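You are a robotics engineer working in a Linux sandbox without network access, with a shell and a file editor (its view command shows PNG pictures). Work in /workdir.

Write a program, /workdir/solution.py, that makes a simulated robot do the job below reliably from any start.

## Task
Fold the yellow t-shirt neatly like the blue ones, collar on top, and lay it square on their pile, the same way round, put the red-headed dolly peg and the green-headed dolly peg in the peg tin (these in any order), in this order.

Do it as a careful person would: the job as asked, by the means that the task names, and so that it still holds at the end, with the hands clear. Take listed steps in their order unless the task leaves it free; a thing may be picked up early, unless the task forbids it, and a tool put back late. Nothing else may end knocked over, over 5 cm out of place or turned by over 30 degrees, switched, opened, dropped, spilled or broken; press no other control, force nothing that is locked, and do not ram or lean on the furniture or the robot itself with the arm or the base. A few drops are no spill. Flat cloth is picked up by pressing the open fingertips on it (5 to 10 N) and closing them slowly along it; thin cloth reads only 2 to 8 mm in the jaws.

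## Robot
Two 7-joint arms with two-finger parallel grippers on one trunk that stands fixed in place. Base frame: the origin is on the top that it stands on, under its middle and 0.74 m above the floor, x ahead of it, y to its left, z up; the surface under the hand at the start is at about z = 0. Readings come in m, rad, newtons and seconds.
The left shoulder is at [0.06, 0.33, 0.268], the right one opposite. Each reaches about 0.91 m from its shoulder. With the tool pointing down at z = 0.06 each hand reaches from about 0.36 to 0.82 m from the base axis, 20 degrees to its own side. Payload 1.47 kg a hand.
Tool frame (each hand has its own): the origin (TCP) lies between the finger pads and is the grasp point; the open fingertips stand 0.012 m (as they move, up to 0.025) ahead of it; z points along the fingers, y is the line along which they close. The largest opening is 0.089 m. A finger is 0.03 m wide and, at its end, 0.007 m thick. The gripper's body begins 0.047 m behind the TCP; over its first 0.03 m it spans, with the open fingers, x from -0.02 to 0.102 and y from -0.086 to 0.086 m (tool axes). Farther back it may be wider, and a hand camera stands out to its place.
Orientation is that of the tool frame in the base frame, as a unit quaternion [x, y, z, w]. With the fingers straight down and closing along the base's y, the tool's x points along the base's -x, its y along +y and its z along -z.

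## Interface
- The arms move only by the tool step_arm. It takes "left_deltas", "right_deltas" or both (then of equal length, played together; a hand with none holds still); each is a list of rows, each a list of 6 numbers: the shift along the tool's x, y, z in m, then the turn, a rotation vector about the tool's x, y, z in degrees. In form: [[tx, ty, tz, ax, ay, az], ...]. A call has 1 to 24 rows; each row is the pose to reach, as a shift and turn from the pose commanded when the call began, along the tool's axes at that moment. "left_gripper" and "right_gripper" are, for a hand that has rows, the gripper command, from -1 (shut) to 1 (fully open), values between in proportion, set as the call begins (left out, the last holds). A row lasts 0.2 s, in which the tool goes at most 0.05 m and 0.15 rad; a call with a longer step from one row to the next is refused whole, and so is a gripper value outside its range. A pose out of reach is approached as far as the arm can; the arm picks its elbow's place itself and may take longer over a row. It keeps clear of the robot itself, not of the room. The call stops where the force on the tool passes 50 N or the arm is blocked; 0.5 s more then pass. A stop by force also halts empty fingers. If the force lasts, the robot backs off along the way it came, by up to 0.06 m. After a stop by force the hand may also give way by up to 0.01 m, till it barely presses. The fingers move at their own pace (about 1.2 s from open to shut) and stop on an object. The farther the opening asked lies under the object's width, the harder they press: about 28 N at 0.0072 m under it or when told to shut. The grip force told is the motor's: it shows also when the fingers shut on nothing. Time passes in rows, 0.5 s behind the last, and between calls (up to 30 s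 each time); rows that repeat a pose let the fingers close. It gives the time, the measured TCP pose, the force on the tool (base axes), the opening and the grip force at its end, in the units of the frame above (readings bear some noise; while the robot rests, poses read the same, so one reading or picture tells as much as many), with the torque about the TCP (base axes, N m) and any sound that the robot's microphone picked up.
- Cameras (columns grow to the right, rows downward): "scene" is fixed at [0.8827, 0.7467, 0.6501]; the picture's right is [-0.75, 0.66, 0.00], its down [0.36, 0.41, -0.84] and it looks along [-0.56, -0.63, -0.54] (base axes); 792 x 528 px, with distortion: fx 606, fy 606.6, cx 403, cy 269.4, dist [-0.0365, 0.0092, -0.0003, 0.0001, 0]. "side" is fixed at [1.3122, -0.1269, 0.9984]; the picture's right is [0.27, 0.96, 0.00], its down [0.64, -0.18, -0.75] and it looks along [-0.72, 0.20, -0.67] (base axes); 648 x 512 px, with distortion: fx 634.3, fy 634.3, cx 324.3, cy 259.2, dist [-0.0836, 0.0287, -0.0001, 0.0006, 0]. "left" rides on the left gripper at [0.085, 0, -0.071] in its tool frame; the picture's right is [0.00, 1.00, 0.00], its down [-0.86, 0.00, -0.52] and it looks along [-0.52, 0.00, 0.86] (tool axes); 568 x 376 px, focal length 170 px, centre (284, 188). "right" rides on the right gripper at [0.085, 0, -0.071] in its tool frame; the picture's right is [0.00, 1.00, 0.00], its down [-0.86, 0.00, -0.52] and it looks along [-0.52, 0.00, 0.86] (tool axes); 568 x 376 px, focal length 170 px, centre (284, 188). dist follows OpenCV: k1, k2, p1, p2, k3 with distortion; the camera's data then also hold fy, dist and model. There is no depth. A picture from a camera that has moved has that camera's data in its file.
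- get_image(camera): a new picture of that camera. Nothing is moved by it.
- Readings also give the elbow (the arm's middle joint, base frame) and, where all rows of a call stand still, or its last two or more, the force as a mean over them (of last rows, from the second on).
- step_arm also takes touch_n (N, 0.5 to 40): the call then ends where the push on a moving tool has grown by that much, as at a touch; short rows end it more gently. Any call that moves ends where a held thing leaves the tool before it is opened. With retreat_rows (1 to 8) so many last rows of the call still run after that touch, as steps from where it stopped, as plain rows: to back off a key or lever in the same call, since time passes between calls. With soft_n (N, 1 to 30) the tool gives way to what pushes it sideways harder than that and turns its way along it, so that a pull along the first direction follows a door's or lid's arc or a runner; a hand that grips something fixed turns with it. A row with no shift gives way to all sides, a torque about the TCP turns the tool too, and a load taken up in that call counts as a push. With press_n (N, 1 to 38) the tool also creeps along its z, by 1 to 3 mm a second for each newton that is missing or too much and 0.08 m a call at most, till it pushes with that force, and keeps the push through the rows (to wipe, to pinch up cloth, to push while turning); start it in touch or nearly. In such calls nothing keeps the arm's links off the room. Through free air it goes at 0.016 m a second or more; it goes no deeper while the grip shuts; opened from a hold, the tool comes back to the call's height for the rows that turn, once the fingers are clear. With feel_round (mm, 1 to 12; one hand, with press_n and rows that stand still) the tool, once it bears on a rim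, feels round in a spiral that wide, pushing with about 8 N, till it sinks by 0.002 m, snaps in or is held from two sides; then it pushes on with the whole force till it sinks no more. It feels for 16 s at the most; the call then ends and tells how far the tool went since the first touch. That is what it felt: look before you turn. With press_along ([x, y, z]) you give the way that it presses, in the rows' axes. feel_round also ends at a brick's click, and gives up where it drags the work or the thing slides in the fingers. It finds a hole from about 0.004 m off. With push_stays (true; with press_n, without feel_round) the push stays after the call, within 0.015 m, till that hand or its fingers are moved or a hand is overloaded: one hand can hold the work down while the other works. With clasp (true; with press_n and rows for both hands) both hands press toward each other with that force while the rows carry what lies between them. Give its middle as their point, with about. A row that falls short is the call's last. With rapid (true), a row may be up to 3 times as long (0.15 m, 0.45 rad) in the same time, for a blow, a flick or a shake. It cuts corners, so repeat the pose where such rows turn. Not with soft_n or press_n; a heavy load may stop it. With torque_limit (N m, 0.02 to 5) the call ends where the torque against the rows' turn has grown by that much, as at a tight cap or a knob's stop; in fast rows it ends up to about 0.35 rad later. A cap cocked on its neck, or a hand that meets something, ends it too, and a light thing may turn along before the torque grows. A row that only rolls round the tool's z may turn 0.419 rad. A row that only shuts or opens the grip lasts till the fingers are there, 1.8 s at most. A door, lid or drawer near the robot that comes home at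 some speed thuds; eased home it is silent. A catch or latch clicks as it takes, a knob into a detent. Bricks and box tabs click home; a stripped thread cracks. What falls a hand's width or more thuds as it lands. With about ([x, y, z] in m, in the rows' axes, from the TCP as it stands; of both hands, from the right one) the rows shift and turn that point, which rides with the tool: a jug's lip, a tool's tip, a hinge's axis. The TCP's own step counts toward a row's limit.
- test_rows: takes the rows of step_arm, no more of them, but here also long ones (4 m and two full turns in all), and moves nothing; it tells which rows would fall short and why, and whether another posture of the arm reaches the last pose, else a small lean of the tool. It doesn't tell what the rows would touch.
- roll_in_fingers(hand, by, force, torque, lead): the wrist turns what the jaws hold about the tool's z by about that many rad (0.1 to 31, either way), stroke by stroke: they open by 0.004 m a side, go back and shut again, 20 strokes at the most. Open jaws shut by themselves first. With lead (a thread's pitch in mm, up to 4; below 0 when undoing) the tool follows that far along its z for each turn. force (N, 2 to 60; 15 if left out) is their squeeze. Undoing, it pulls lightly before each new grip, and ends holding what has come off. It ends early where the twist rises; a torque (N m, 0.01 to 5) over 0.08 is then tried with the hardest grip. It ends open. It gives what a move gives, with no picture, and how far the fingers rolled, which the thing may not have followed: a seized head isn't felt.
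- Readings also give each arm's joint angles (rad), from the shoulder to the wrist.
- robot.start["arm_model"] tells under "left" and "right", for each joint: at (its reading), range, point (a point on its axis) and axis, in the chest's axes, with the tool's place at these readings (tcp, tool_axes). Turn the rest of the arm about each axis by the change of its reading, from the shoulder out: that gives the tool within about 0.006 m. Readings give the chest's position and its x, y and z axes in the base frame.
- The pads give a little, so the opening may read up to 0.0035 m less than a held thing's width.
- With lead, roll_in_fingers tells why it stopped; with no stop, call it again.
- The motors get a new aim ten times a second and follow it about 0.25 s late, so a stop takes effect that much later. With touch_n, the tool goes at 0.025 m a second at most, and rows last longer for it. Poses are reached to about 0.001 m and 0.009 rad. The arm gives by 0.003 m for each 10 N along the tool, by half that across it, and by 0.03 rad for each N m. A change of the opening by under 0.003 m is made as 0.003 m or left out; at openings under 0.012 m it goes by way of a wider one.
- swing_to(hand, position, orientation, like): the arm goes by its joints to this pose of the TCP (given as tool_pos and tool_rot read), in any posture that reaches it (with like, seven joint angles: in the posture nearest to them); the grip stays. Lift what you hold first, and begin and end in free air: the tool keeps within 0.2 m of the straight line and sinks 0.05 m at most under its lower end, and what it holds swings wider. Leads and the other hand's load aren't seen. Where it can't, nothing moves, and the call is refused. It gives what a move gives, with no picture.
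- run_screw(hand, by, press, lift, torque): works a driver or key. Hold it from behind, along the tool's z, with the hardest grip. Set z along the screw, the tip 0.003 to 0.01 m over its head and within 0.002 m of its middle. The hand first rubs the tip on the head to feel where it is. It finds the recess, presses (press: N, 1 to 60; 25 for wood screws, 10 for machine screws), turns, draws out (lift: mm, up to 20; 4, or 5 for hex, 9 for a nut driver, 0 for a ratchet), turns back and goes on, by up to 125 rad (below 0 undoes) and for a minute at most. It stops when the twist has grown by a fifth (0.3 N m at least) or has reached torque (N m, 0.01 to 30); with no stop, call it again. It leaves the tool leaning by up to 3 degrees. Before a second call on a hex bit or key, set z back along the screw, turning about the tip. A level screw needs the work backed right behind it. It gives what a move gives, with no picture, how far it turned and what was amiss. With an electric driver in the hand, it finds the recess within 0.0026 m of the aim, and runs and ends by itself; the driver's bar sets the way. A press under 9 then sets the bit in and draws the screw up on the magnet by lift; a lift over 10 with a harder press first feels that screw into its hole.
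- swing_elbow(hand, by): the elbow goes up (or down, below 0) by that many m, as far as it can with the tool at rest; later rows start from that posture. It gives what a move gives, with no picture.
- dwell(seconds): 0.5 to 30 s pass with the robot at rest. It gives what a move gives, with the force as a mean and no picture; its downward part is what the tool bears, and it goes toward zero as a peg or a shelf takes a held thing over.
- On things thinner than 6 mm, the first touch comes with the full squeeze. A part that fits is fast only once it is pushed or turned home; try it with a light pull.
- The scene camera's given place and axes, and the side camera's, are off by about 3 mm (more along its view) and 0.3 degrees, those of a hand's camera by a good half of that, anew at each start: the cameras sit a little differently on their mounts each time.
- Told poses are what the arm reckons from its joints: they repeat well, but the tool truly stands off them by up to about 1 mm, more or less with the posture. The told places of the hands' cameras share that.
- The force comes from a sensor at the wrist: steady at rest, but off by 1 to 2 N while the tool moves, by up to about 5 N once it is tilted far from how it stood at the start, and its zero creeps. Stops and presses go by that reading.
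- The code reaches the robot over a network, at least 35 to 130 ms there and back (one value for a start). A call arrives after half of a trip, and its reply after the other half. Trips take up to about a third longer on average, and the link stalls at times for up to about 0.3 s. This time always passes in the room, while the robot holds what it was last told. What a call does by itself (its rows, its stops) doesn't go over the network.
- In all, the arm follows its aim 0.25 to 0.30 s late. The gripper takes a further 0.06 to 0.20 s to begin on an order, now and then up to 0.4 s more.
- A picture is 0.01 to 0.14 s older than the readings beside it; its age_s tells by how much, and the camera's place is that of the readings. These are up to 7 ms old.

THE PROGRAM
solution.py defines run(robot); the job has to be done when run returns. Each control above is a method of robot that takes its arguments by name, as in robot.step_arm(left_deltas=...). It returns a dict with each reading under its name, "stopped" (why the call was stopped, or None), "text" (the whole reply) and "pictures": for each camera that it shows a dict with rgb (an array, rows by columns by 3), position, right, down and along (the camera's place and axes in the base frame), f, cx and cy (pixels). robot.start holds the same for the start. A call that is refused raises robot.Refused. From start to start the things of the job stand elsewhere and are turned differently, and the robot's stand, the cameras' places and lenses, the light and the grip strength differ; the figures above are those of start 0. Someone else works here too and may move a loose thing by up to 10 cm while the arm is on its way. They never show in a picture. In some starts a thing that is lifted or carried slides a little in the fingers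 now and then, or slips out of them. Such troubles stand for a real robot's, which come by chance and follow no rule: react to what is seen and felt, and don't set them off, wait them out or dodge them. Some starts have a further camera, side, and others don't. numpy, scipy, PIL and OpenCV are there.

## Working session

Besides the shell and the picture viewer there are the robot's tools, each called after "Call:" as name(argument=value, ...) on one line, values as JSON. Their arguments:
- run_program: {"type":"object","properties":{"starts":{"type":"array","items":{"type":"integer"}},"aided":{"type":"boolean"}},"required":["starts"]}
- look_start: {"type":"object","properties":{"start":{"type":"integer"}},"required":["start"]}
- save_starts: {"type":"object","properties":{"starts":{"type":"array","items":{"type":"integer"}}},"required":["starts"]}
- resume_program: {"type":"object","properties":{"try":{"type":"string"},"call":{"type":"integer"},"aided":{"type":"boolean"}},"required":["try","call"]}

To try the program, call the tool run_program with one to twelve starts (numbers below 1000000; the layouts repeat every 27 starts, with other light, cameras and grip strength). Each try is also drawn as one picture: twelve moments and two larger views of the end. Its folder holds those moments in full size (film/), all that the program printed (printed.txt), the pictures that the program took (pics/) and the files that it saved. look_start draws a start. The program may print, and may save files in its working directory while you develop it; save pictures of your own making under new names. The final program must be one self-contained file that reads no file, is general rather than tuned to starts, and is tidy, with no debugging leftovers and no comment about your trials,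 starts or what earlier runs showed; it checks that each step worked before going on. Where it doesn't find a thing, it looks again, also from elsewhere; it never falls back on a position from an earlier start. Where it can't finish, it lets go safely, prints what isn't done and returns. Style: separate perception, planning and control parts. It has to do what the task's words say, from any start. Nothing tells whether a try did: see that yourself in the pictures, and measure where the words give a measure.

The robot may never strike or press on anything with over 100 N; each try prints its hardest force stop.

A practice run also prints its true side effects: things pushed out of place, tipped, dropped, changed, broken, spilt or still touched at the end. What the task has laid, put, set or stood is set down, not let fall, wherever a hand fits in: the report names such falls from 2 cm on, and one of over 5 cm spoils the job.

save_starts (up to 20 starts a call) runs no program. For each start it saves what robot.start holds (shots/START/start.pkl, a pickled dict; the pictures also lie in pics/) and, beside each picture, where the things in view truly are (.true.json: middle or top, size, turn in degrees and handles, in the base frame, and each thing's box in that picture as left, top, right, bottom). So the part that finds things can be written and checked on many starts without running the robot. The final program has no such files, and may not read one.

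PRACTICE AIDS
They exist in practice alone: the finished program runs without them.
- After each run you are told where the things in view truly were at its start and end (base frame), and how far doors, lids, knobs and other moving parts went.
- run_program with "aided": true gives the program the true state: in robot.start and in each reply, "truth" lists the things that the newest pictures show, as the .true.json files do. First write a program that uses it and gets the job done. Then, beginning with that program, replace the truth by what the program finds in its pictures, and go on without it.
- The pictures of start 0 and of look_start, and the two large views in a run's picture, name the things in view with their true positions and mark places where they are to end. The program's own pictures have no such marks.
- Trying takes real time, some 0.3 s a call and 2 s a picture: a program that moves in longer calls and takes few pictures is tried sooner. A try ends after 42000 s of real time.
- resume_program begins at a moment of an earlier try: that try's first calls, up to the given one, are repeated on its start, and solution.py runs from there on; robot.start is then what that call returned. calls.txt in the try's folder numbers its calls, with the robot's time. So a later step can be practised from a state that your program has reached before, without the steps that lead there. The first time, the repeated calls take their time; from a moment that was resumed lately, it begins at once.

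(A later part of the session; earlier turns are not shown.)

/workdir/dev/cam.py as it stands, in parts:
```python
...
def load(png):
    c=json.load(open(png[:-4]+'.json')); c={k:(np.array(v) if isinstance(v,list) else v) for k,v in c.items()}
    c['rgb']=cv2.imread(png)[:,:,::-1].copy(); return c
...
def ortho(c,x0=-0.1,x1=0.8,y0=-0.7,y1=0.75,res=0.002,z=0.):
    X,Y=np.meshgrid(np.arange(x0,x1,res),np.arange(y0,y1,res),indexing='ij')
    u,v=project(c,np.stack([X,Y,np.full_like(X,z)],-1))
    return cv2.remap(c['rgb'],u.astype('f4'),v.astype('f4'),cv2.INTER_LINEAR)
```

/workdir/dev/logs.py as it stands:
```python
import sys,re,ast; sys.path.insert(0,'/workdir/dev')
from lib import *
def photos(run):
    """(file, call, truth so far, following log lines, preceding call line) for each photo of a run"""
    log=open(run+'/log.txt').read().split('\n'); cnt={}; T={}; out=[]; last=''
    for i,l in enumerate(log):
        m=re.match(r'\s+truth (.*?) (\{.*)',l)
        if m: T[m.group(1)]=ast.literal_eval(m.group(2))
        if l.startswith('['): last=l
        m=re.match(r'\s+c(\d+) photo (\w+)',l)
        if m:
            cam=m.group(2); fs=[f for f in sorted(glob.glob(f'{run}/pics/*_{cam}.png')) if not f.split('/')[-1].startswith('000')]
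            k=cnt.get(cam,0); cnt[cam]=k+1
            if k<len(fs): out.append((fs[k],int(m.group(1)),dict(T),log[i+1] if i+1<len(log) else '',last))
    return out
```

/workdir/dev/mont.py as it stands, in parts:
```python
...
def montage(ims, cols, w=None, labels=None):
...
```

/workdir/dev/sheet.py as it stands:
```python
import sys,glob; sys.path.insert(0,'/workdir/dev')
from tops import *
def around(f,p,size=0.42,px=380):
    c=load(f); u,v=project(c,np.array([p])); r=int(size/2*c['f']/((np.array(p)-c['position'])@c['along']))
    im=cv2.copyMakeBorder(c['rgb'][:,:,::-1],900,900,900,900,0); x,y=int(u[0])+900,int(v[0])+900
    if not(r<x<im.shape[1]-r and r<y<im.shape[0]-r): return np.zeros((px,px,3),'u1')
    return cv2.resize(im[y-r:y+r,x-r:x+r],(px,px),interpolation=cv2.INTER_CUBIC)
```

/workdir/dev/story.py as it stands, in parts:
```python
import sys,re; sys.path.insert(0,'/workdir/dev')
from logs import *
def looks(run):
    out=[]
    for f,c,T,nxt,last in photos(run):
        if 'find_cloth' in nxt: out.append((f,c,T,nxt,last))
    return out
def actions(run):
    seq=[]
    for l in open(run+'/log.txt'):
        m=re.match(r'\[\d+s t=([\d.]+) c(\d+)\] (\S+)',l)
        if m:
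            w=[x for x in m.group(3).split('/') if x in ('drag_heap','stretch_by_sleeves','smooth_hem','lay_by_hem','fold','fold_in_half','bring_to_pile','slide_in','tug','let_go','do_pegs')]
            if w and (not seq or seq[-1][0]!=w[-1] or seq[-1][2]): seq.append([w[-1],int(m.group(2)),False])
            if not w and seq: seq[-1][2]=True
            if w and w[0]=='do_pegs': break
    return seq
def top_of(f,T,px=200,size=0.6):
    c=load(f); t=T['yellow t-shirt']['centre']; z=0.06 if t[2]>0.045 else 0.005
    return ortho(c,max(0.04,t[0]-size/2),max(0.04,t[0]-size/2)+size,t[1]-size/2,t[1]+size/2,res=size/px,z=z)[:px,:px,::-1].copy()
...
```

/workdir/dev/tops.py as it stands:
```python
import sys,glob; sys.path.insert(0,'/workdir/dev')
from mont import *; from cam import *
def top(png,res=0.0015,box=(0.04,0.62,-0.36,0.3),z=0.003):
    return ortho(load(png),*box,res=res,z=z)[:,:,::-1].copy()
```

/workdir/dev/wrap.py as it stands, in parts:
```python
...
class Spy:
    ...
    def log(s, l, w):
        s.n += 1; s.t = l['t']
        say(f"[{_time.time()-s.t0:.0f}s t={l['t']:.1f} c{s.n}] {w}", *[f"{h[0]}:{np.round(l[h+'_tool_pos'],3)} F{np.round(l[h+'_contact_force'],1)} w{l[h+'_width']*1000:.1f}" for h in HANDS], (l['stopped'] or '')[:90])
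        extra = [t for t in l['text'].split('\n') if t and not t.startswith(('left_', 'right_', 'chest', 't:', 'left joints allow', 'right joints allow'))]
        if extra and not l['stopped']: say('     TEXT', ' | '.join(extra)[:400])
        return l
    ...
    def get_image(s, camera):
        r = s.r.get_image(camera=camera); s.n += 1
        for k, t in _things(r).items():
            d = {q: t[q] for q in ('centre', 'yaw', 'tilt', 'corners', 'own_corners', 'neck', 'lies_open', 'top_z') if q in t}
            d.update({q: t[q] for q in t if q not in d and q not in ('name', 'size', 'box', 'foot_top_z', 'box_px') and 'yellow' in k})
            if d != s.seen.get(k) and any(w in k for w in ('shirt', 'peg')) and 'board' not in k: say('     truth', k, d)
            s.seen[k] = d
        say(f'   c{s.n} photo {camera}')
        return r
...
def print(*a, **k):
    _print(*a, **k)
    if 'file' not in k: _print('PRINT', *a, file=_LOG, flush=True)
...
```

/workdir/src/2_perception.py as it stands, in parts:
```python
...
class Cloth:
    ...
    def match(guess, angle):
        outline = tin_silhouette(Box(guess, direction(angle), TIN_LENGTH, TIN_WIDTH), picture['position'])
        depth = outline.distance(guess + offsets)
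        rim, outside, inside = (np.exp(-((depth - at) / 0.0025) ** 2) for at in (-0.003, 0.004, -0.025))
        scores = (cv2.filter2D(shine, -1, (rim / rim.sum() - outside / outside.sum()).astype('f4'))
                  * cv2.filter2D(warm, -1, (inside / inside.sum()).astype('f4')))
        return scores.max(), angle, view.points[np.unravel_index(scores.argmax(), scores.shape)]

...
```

View /workdir/tmp/a.png

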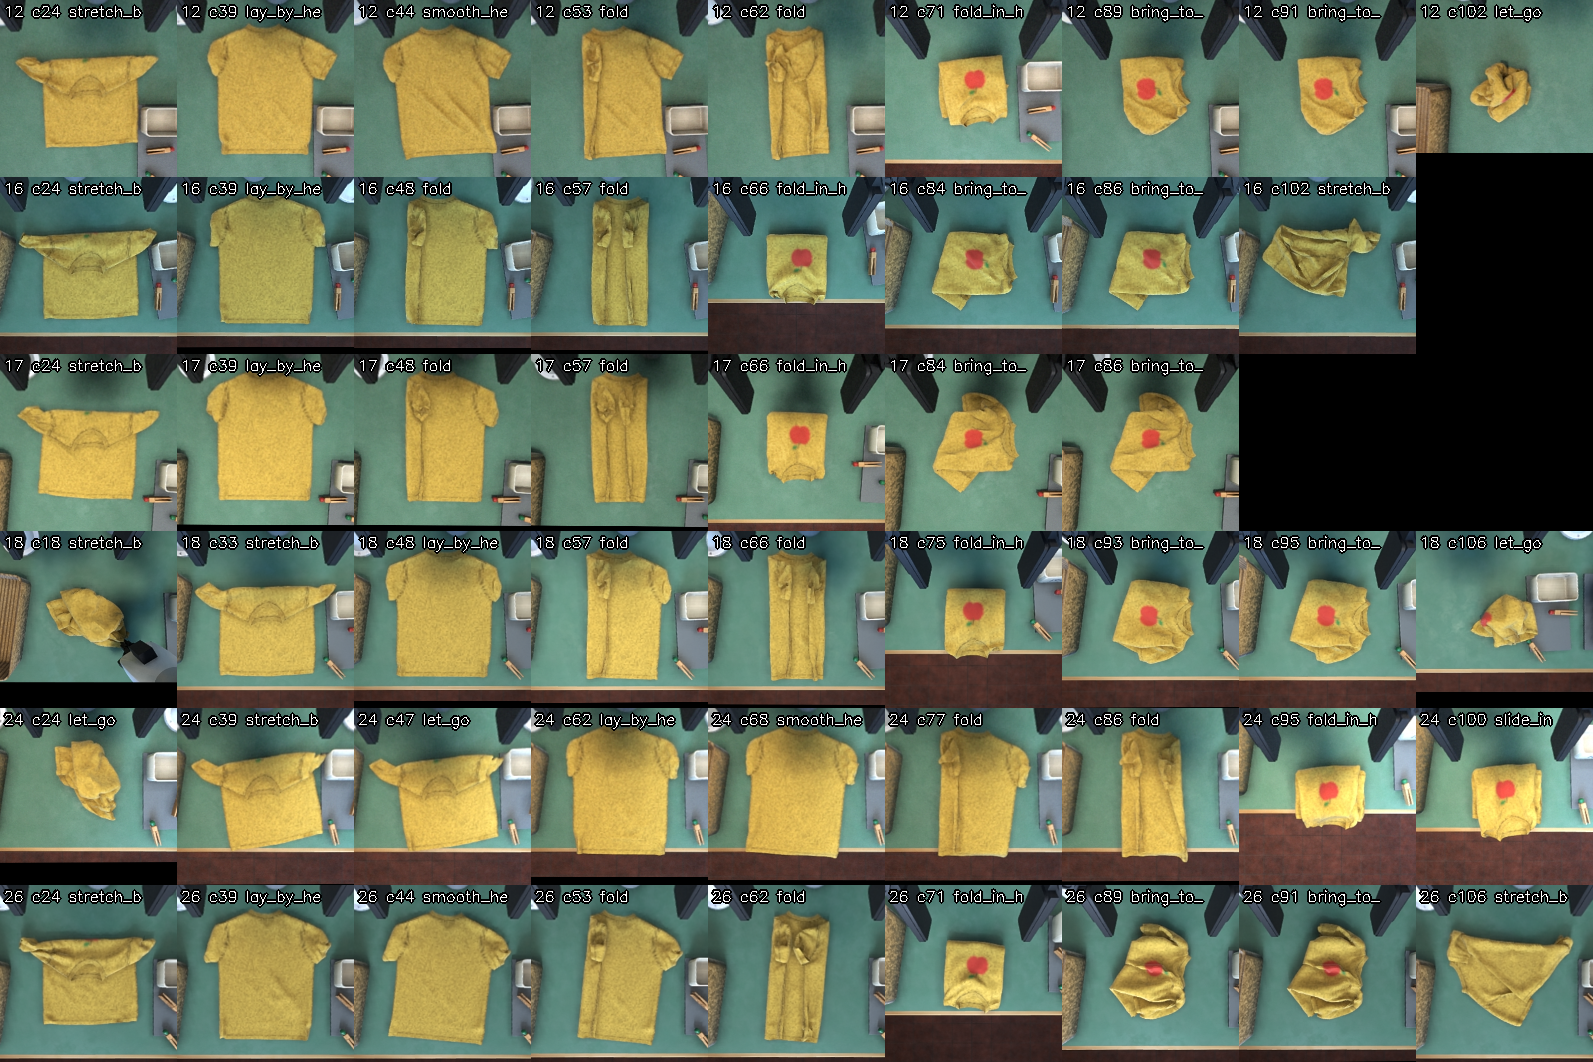

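```bash
cd /workdir; cat > tmp/t9.py <<'EOF'
import sys,re; sys.path.insert(0,'/workdir/dev')
from story import *
for run in sorted(glob.glob('/workdir/runs/015_*'),key=lambda r:int(r.split('start')[1])):
    A=actions(run); c0=[c for a,c,_ in A if a=='bring_to_pile'][0]
    f,c,T,nxt,last=[x for x in looks(run) if x[1]<c0][-1]
    t=T['yellow t-shirt']; oc=np.array(t['own_corners'])
    print(run[-7:], nxt.split('packet')[1][:36],'hem',oc[:2].round(3).tolist(),'neck',t['neck'])
    for l in open(run+'/log.txt'):
        m=re.match(r'\[\d+s t=([\d.]+) c(\d+)\] (\S+) (.*)',l)
        if m and c0<int(m.group(2))<c0+9 and ('stay' in m.group(3) or 'carry' in m.group(3)): print('    ',m.group(2),m.group(3).split('/',1)[1],re.sub(r' +',' ',m.group(4)))
EOF
python3 tmp/t9.py; grep -A14 'c85 shot' runs/010_start26/log.txt | cut -c1-220 | head -5; sed -n '/c[0-9]* shot right packet/,+12p' runs/010_start26/log.txt | cut -c1-200; cut -c1-230 runs/010_start26/log.txt | sed -n 14,36p
```

```text
_start0  (0.503 -0.045 a180 L0.226 W0.196) c hem [[0.552, -0.032, 0.009], [0.552, -0.091, 0.012]] neck [0.613, -0.045, 0.002]
     76 pinch/press/stay l:[0.582 0.029 0.033] F[-0.5 1.5 6.1] w40.9 r:[ 0.582 -0.115 0.031] F[-0.4 -0.9 5.6] w40.0 
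     77 pinch/stay l:[0.582 0.028 0.034] F[ 0.5 -0.3 5.3] w6.8 r:[ 0.581 -0.114 0.031] F[-0.8 0.2 5. ] w5.9 
     78 f/carry_cloth l:[0.442 0.03 0.292] F[ 0.3 -0.9 0.1] w6.5 r:[ 0.442 -0.117 0.294] F[ 0. 0.9 -0.6] w5.9 
_start1  (0.479 -0.073 a179 L0.218 W0.203) c hem [[0.542, -0.04, 0.013], [0.546, -0.124, 0.008]] neck [0.586, -0.077, 0.002]
     71 pinch/press/stay l:[ 0.555 -0.001 0.037] F[-0.7 1.4 6.9] w40.3 r:[ 0.554 -0.145 0.033] F[-1.9 -0.5 6.9] w40.3 
     72 pinch/stay l:[ 0.556 -0.002 0.037] F[ 0.1 -0.1 7.4] w4.4 r:[ 0.554 -0.145 0.035] F[1.1 0.5 6.2] w7.1 
     73 f/carry_cloth l:[0.422 0.004 0.293] F[0.8 0.2 0.3] w4.4 r:[ 0.42 -0.142 0.293] F[ 0. 0.3 -0.8] w6.3 
_start3  (0.487 -0.083 a-178 L0.216 W0.197)  hem [[0.557, -0.036, 0.007], [0.54, -0.197, 0.005]] neck [0.593, -0.067, 0.002]
     112 pinch/press/stay l:[ 0.555 -0.007 0.035] F[-1.1 1.4 5.8] w40.0 r:[ 0.564 -0.152 0.033] F[-0.6 -0.7 5.6] w40.0 
     113 pinch/stay l:[ 0.556 -0.009 0.037] F[ 0.1 -0.4 8. ] w7.2 r:[ 0.565 -0.152 0.033] F[ 1.5 -0.2 5.1] w5.9 
_start5  (0.455 -0.046 a179 L0.211 W0.191) c hem [[0.531, -0.006, 0.01], [0.527, -0.063, 0.013]] neck [0.563, -0.051, 0.002]
     72 pinch/press/stay l:[0.53 0.025 0.035] F[-0.4 1.5 5.2] w40.7 r:[ 0.525 -0.119 0.032] F[-0.4 0.5 5.6] w40.3 
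     73 pinch/stay l:[0.53 0.024 0.036] F[ 0.5 -0.4 6.1] w7.8 r:[ 0.527 -0.119 0.033] F[ 1.5 -0.1 7. ] w4.8 
     74 f/carry_cloth l:[0.401 0.03 0.292] F[ 0.2 -0.6 -0.8] w7.0 r:[ 0.396 -0.114 0.295] F[ 0.3 0.4 -0.1] w4.4 
_start7  (0.480 -0.080 a96 L0.222 W0.231) cp hem [[0.533, -0.053, 0.013], [0.539, -0.194, 0.003]] neck [0.599, -0.053, 0.002]
     94 pinch/press/stay l:[ 0.415 -0.164 0.034] F[-1.4 0.1 4.8] w40.4 r:[ 0.557 -0.148 0.029] F[-1.4 0.9 6. ] w40.8 
     95 pinch/stay l:[ 0.417 -0.164 0.034] F[-0.1 0.7 6.1] w4.4 r:[ 0.558 -0.148 0.03 ] F[-0.9 1.5 7.4] w3.6 
     96 f/carry_cloth l:[ 0.398 -0.025 0.322] F[-0.5 -0.6 -0.4] w4.0 r:[ 0.545 -0.023 0.321] F[-0.4 0.1 -0.4] w3.6 
start11  (0.480 0.017 a177 L0.222 W0.202) cp hem [[0.546, 0.06, 0.009], [0.518, -0.06, 0.011]] neck [0.591, 0.01, -0.006]
     92 pinch/press/stay l:[0.56 0.085 0.035] F[-0.5 0.8 7.7] w40.8 r:[ 0.553 -0.056 0.03 ] F[-0.6 -1. 4.8] w40.4 
     93 pinch/stay l:[0.561 0.084 0.036] F[-0.7 -0.7 8. ] w6.0 r:[ 0.554 -0.054 0.031] F[-1.2 0.3 6.2] w6.0 
     94 f/carry_cloth l:[0.424 0.096 0.292] F[ 0.2 -2.1 -0.5] w5.6 r:[ 0.416 -0.05 0.294] F[ 0.3 1.6 -0.3] w5.2 
start12  (0.481 -0.018 a-177 L0.214 W0.219)  hem [[0.545, 0.006, 0.013], [0.567, -0.099, 0.013]] neck [0.586, 0.003, 0.002]
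     76 pinch/press/stay l:[0.549 0.059 0.036] F[-0.5 0. 7.4] w40.3 r:[ 0.559 -0.087 0.032] F[-0.6 -1.6 5.8] w40.0 
     77 pinch/stay l:[0.55 0.059 0.036] F[ 0.5 -0.1 7.2] w6.7 r:[ 0.56 -0.086 0.034] F[1.4 0.1 6. ] w3.9 
     78 f/carry_cloth l:[0.42 0.053 0.293] F[ 0.3 -0.3 -0.7] w4.8 r:[ 0.429 -0.094 0.294] F[ 0.1 -0.1 0.1] w3.6 
start16  (0.462 0.029 a180 L0.217 W0.197) cp hem [[0.523, 0.051, 0.008], [0.519, -0.017, 0.009]] neck [0.572, 0.035, 0.002]
     71 pinch/press/stay l:[0.539 0.1 0.035] F[-1.2 1.5 6.1] w40.7 r:[ 0.536 -0.042 0.033] F[-0.5 0.1 5.7] w39.2 
     72 pinch/stay l:[0.54 0.099 0.036] F[-0.3 0. 6.4] w6.0 r:[ 0.537 -0.042 0.034] F[-0.8 0. 8. ] w6.9 
     73 f/carry_cloth l:[0.405 0.104 0.292] F[ 0. -1.1 -0.2] w6.0 r:[ 0.404 -0.041 0.293] F[-0.3 0.6 -0.5] w6.4 
start17  (0.470 -0.108 a179 L0.222 W0.192) c hem [[0.529, -0.088, 0.008], [0.524, -0.141, 0.009]] neck [0.577, -0.099, 0.002]
     71 pinch/press/stay l:[ 0.547 -0.038 0.034] F[-2.1 1. 4.8] w40.5 r:[ 0.545 -0.181 0.032] F[-1.4 -0.9 6.1] w40.0 
     72 pinch/stay l:[ 0.548 -0.038 0.035] F[-1. -0.3 4.8] w4.1 r:[ 0.546 -0.18 0.033] F[-0.3 -0.2 6. ] w5.2 
     73 f/carry_cloth l:[ 0.413 -0.032 0.293] F[-1.9 -1.2 0.2] w4.1 r:[ 0.409 -0.177 0.294] F[-0.3 1.7 -0.2] w4.8 
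start18  (0.473 -0.035 a179 L0.222 W0.197) c hem [[0.532, -0.009, 0.011], [0.526, -0.063, 0.009]] neck [0.582, -0.044, 0.002]
     80 pinch/press/stay l:[0.552 0.037 0.033] F[-0.3 1.6 5.9] w40.0 r:[ 0.55 -0.106 0.033] F[-1.4 -0.4 5.5] w40.0 
     81 pinch/stay l:[0.553 0.036 0.033] F[0.3 0.2 6.5] w4.3 r:[ 0.551 -0.106 0.033] F[-0.3 -0.5 4.5] w4.8 
     82 f/carry_cloth l:[0.413 0.041 0.292] F[-0.2 -0.5 -0.2] w4.0 r:[ 0.413 -0.106 0.294] F[-0.7 0.7 -0.3] w4.0 
start24  (0.422 -0.012 a-179 L0.234 W0.227)  hem [[0.5, 0.094, 0.012], [0.468, -0.073, 0.011]] neck [0.541, 0.009, 0.001]
     105 pinch/press/stay l:[0.485 0.061 0.034] F[-0.3 1.4 5.7] w40.0 r:[ 0.49 -0.083 0.036] F[-1.1 -0.1 6.3] w40.8 
     106 pinch/stay l:[0.484 0.061 0.034] F[-1.4 0. 4.6] w2.8 r:[ 0.491 -0.082 0.036] F[-0.5 1.1 6. ] w4.4 
     107 f/carry_cloth l:[0.356 0.061 0.292] F[-0.6 0.1 -0.1] w2.4 r:[ 0.357 -0.085 0.294] F[-0.4 0. -0.3] w4.4 
start26  (0.494 -0.069 a176 L0.219 W0.191) c hem [[0.56, -0.054, 0.007], [0.554, -0.109, 0.008]] neck [0.603, -0.073, 0.002]
     76 pinch/press/stay l:[ 0.577 -0.003 0.035] F[-0.6 0.3 4.6] w40.1 r:[ 0.565 -0.145 0.033] F[-0.7 -0.6 5. ] w40.5 
     77 pinch/stay l:[ 0.577 -0.004 0.036] F[ 0. -0.6 4.6] w6.1 r:[ 0.566 -0.144 0.034] F[-0.3 -0.3 5.1] w3.7 
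     78 f/carry_cloth l:[0.442 0.01 0.292] F[ 0.1 -1.2 0.3] w3.1 r:[ 0.431 -0.135 0.292] F[-0.1 0.8 -0.4] w3.7 
[377s t=95.2 c13] look l:[0.35  0.275 0.25 ] F[-0.1 -0.4 -0.2] w88.7 r:[ 0.379 -0.055  0.299] F[-0.6  0.1 -0.2] w88.7 
   c14 shot right over {'own_corners': [[0.556, -0.005, 0.011], [0.551, -0.084, 0.013], [0.456, -0.092, 0.011], [0.437, -0.019, 0.019]], 'neck': [0.544, -0.046, 0.006], 'lies_open': 0.28, 'top_z': 0.042}
   c15 shot scene over {'own_corners': [[0.556, -0.005, 0.011], [0.551, -0.084, 0.013], [0.456, -0.092, 0.011], [0.437, -0.019, 0.019]], 'neck': [0.544, -0.046, 0.006], 'lies_open': 0.28, 'top_z': 0.042}
   c16 shot side over {'own_corners': [[0.556, -0.005, 0.011], [0.551, -0.084, 0.013], [0.456, -0.092, 0.011], [0.437, -0.019, 0.019]], 'neck': [0.544, -0.046, 0.006], 'lies_open': 0.28, 'top_z': 0.042}
box [ 0.45076995 -0.05573873] [0.99756405 0.06975647] [0.21223448 0.18760468]
ends [0.10819348973297362, 0.10131419924376568] 0.10418762236060189 len 0.21011131079909182
[405s t=98.1 c17] approach l:[0.534 0.023 0.035] F[ 0.2 -0.5  1.9] w40.5 r:[ 0.543 -0.118  0.036] F[-0.1  0.1  0.8] w40.1 
[437s t=99.3 c18] press l:[0.534 0.022 0.034] F[-0.4  1.   6.3] w40.8 r:[ 0.543 -0.118  0.032] F[-1.1 -1.2  6.6] w40.5 
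[510s t=101.2 c19] close l:[0.536 0.022 0.034] F[1.4 0.  5.5] w2.7 r:[ 0.544 -0.116  0.033] F[-0.5  0.4  6.7] w5.4 
   c20 shot left held {'own_corners': [[0.549, -0.001, 0.011], [0.553, -0.091, 0.012], [0.468, -0.092, 0.011], [0.447, -0.02, 0.019]], 'neck': [0.552, -0.044, 0.006], 'lies_open': 0.26, 'top_z': 0.036}
   c21 shot right held {'own_corners': [[0.549, -0.001, 0.011], [0.553, -0.091, 0.012], [0.468, -0.092, 0.011], [0.447, -0.02, 0.019]], 'neck': [0.552, -0.044, 0.006], 'lies_open': 0.26, 'top_z': 0.036}
[599s t=104.1 c22] lift l:[0.395 0.012 0.287] F[ 0.3 -0.4 -0.2] w2.7 r:[ 0.404 -0.132  0.286] F[-0.2  0.1 -0.7] w5.4 
   c23 shot scene hang {'own_corners': [[0.407, -0.013, 0.263], [0.412, -0.106, 0.265], [0.408, -0.101, 0.177], [0.407, -0.023, 0.156]], 'neck': [0.412, -0.055, 0.265], 'lies_open': 0.1, 'top_z': 0.294}
   c24 shot side hang {'own_corners': [[0.407, -0.013, 0.263], [0.412, -0.106, 0.265], [0.405, -0.102, 0.177], [0.403, -0.024, 0.156]], 'neck': [0.412, -0.055, 0.264], 'lies_open': 0.1, 'top_z': 0.293}
[709s t=107.5 c25] turn l:[ 0.288 -0.174  0.29 ] F[ 0.1 -0.2 -0.1] w2.4 r:[ 0.432 -0.176  0.289] F[-0.3  0.1 -0.6] w5.4 
   c26 shot scene hang {'own_corners': [[0.307, -0.171, 0.259], [0.406, -0.162, 0.272], [0.402, -0.164, 0.178], [0.322, -0.172, 0.158]], 'neck': [0.354, -0.163, 0.267], 'lies_open': 0.1, 'top_z': 0.299}
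   c27 shot side hang {'own_corners': [[0.307, -0.171, 0.26], [0.406, -0.162, 0.272], [0.402, -0.164, 0.179], [0.322, -0.171, 0.158]], 'neck': [0.354, -0.163, 0.267], 'lies_open': 0.1, 'top_z': 0.299}
[824s t=111.4 c28] lay l:[ 0.289 -0.005  0.04 ] F[ 0.1 -0.5  0.3] w2.4 r:[ 0.432 -0.003  0.041] F[-0.2 -0.1  0.2] w5.4 
   c29 shot left laid {'own_corners': [[0.307, 0.007, 0.011], [0.405, 0.008, 0.019], [0.402, -0.08, 0.009], [0.326, -0.106, 0.015]], 'neck': [0.355, 0.005, 0.007], 'lies_open': 0.27, 'top_z': 0.047}
   c30 shot right laid {'own_corners': [[0.307, 0.007, 0.011], [0.405, 0.008, 0.019], [0.402, -0.08, 0.009], [0.326, -0.106, 0.015]], 'neck': [0.355, 0.005, 0.007], 'lies_open': 0.27, 'top_z': 0.047}
   c31 shot scene laid {'own_corners': [[0.307, 0.006, 0.011], [0.405, 0.008, 0.019], [0.402, -0.08, 0.009], [0.326, -0.106, 0.015]], 'neck': [0.355, 0.005, 0.007], 'lies_open': 0.27, 'top_z': 0.047}
   c32 shot side laid {'own_corners': [[0.307, 0.007, 0.011], [0.405, 0.008, 0.02], [0.402, -0.08, 0.009], [0.326, -0.106, 0.015]], 'neck': [0.355, 0.005, 0.007], 'lies_open': 0.27, 'top_z': 0.047}
[895s t=114.2 c33] release l:[ 0.288 -0.005  0.13 ] F[ 0.2 -0.3  0.2] w40.5 r:[ 0.433 -0.003  0.131] F[0.2 0.3 0. ] w39.4 
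```

```bash
cd /workdir; cat > tmp/t10.py <<'EOF'
import sys,re; sys.path.insert(0,'/workdir/dev')
from story import *
ims=[];lab=[]
for n in (0,5,17,18):
    run=f'/workdir/runs/015_start{n}'
    A=actions(run); c0=[c for a,c,_ in A if a=='bring_to_pile'][0]
    L=[x for x in looks(run) if x[1]<c0]
    for k,(f,c,T,nxt,last) in enumerate(L[-2:]):
        t=T['yellow t-shirt']; y=t['centre'][1]; res=0.0007 if k else 0.0011; x0=0.35 if k else 0.1; h=440*res; w=380*res
        if n==5 and k: x0=0.32
        im=ortho(load(f),x0,x0+h,y-w/2,y+w/2,res=res,z=0.01 if k else 0.005)[:440,:380,::-1].copy()
        for p in t['own_corners']+[t['neck']]: cv2.circle(im,(int((p[1]-y+w/2)/res),int((p[0]-x0)/res)),3,(255,0,0),-1)
        ims.append(im); lab.append(f'{n} c{c}'); print(n,c,t['own_corners'],t['neck'],nxt[17:150])
cv2.imwrite('/workdir/tmp/a.png',montage(ims,4,None,lab))
EOF
python3 tmp/t10.py; grep -n "fold_in_half" runs/015_start0/log.txt | cut -c1-220
```

```text
0 62 [[0.558, -0.017, 0.028], [0.562, -0.095, 0.022], [0.254, -0.114, 0.027], [0.245, -0.029, 0.019]] [0.145, -0.035, 0.002]   cloth area 0.078 hem (0.566 -0.048 a-2 L0.000 W0.168) body (0.356 -0.037 a-1 L0.427 W0.168) packet None cpu 0.05
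0 71 [[0.552, -0.032, 0.009], [0.552, -0.091, 0.012], [0.522, -0.092, 0.012], [0.518, -0.02, 0.023]] [0.613, -0.045, 0.002]   cloth area 0.043 hem (0.599 -0.045 a0 L0.000 W0.176) body None packet (0.503 -0.045 a180 L0.226 W0.196) cpu 0.07
5 58 [[0.537, -0.001, 0.016], [0.532, -0.069, 0.023], [0.224, -0.091, 0.016], [0.235, 0.015, 0.019]] [0.114, -0.033, 0.002]   cloth area 0.078 hem (0.537 -0.035 a-1 L0.000 W0.167) body (0.322 -0.036 a-2 L0.426 W0.167) packet None cpu 0.04
5 67 [[0.531, -0.006, 0.01], [0.527, -0.063, 0.013], [0.476, -0.092, 0.016], [0.462, 0.008, 0.012]] [0.563, -0.051, 0.002]   cloth area 0.040 hem (0.553 -0.050 a-2 L0.000 W0.179) body None packet (0.455 -0.046 a179 L0.211 W0.191) cpu 0.07
17 57 [[0.531, -0.073, 0.016], [0.526, -0.157, 0.023], [0.223, -0.162, 0.027], [0.216, -0.076, 0.014]] [0.111, -0.1, 0.002]   cloth area 0.078 hem (0.537 -0.109 a0 L0.000 W0.160) body (0.322 -0.099 a-0 L0.427 W0.160) packet None cpu 0.06
17 66 [[0.529, -0.088, 0.008], [0.524, -0.141, 0.009], [0.46, -0.162, 0.01], [0.471, -0.061, 0.014]] [0.577, -0.099, 0.002]   cloth area 0.042 hem (0.564 -0.107 a-5 L0.000 W0.175) body None packet (0.470 -0.108 a179 L0.222 W0.192) cpu 0.07
18 66 [[0.534, 0.016, 0.031], [0.527, -0.076, 0.024], [0.213, -0.103, 0.016], [0.233, 0.035, 0.016]] [0.116, -0.045, 0.002]   cloth area 0.077 hem (0.539 -0.038 a2 L0.000 W0.168) body (0.326 -0.040 a-0 L0.421 W0.168) packet None cpu 0.06
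18 75 [[0.532, -0.009, 0.011], [0.526, -0.063, 0.009], [0.507, -0.073, 0.01], [0.477, 0.027, 0.018]] [0.582, -0.044, 0.002]   cloth area 0.042 hem (0.567 -0.034 a3 L0.000 W0.178) body None packet (0.473 -0.035 a179 L0.222 W0.197) cpu 0.05
99:[3425s t=103.1 c63] fold_in_half/pinch/press l:[0.17  0.038 0.031] F[0.3 0.  0.5] w34.7 r:[ 0.168 -0.106  0.032] F[0.1 0.2 0.1] w35.3 
100:[3467s t=104.3 c64] fold_in_half/pinch/press/stay l:[0.171 0.038 0.029] F[0.9 1.  6.1] w34.7 r:[ 0.168 -0.106  0.028] F[ 0.6 -0.9  6.1] w35.7 
101:[3736s t=110.4 c65] fold_in_half/pinch/stay l:[0.171 0.037 0.029] F[ 0.5 -0.4  7.7] w3.7 r:[ 0.169 -0.104  0.029] F[1.9 0.6 6.1] w4.3 
102:[3979s t=115.3 c66] fold_in_half/f/carry_cloth l:[0.597 0.032 0.037] F[-0.1 -0.4  1.5] w2.8 r:[ 0.593 -0.117  0.036] F[-0.8  0.8  0.6] w4.0 
107:[4152s t=118.4 c69] fold_in_half/release l:[0.641 0.032 0.126] F[ 0.5 -0.3 -0.2] w30.1 r:[ 0.637 -0.118  0.124] F[-1.  -0.1 -0.4] w30.1 
```

View /workdir/tmp/a.png

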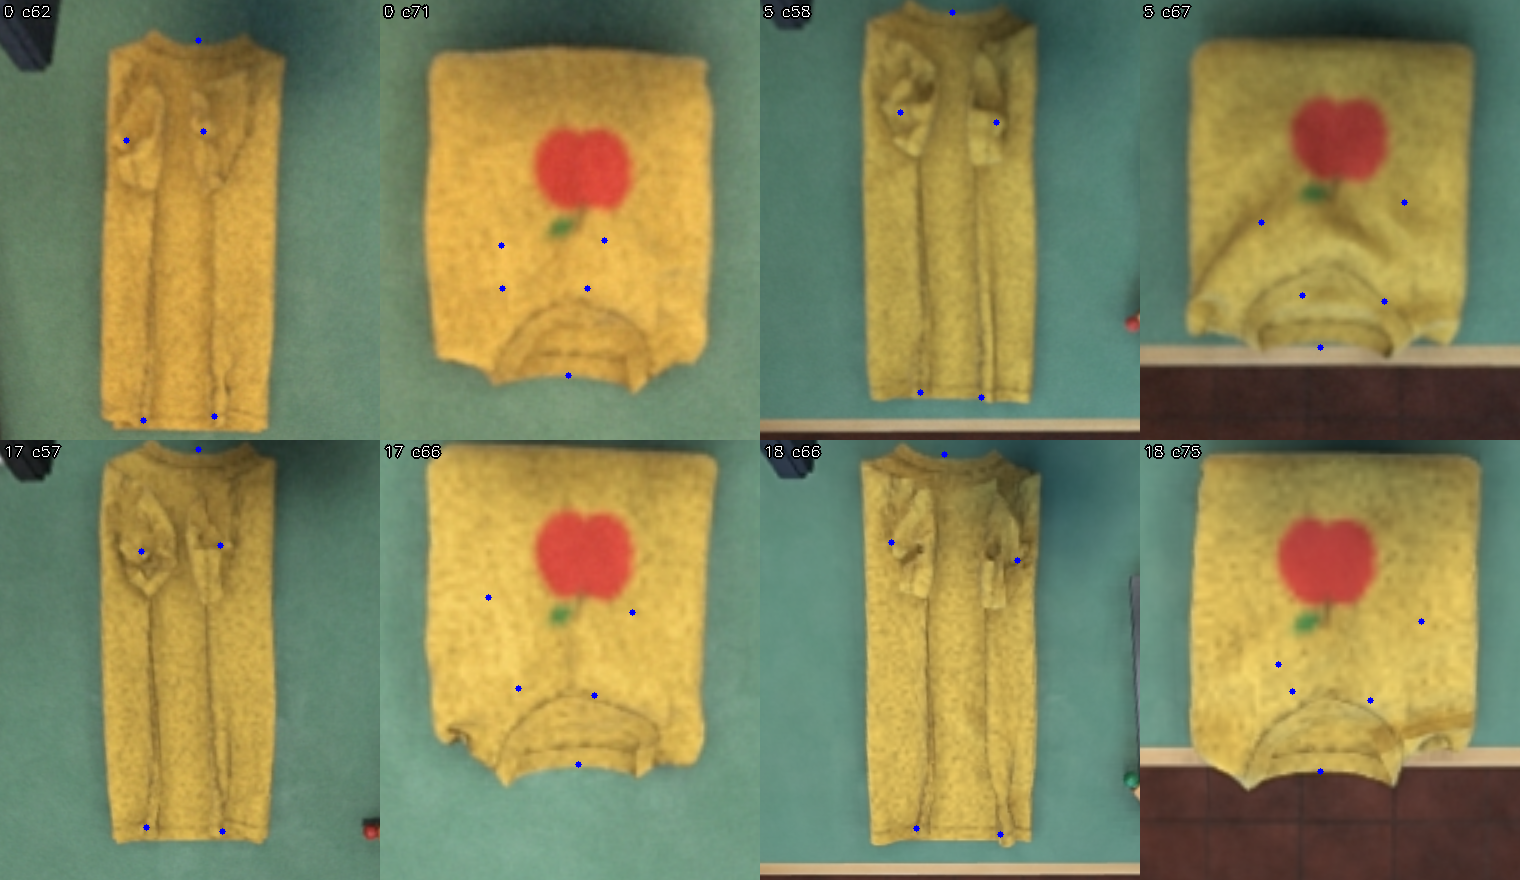

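```bash
cd /workdir
cat > tmp/t11.py <<'EOF'
import sys,re; sys.path.insert(0,'/workdir/dev')
from story import *
from sheet import around
ims=[];lab=[]
for n,cam in ((5,'scene'),(0,'scene'),(18,'scene')):
    run=f'/workdir/runs/015_start{n}'
    A=actions(run); c0=[c for a,c,_ in A if a=='bring_to_pile'][0]
    P=[x for x in photos(run) if x[1]>c0 and cam in x[0] and 'bring_to' in x[4]]
    for f,c,T,nxt,last in P[:6]:
        t=T['yellow t-shirt']; ims.append(around(f,t['centre'],0.42,400)); lab.append(f'{n} c{c}')
cv2.imwrite('/workdir/tmp/a.png',montage(ims,4,None,lab))
EOF
python3 tmp/t11.py
```

```text
(no output)
```

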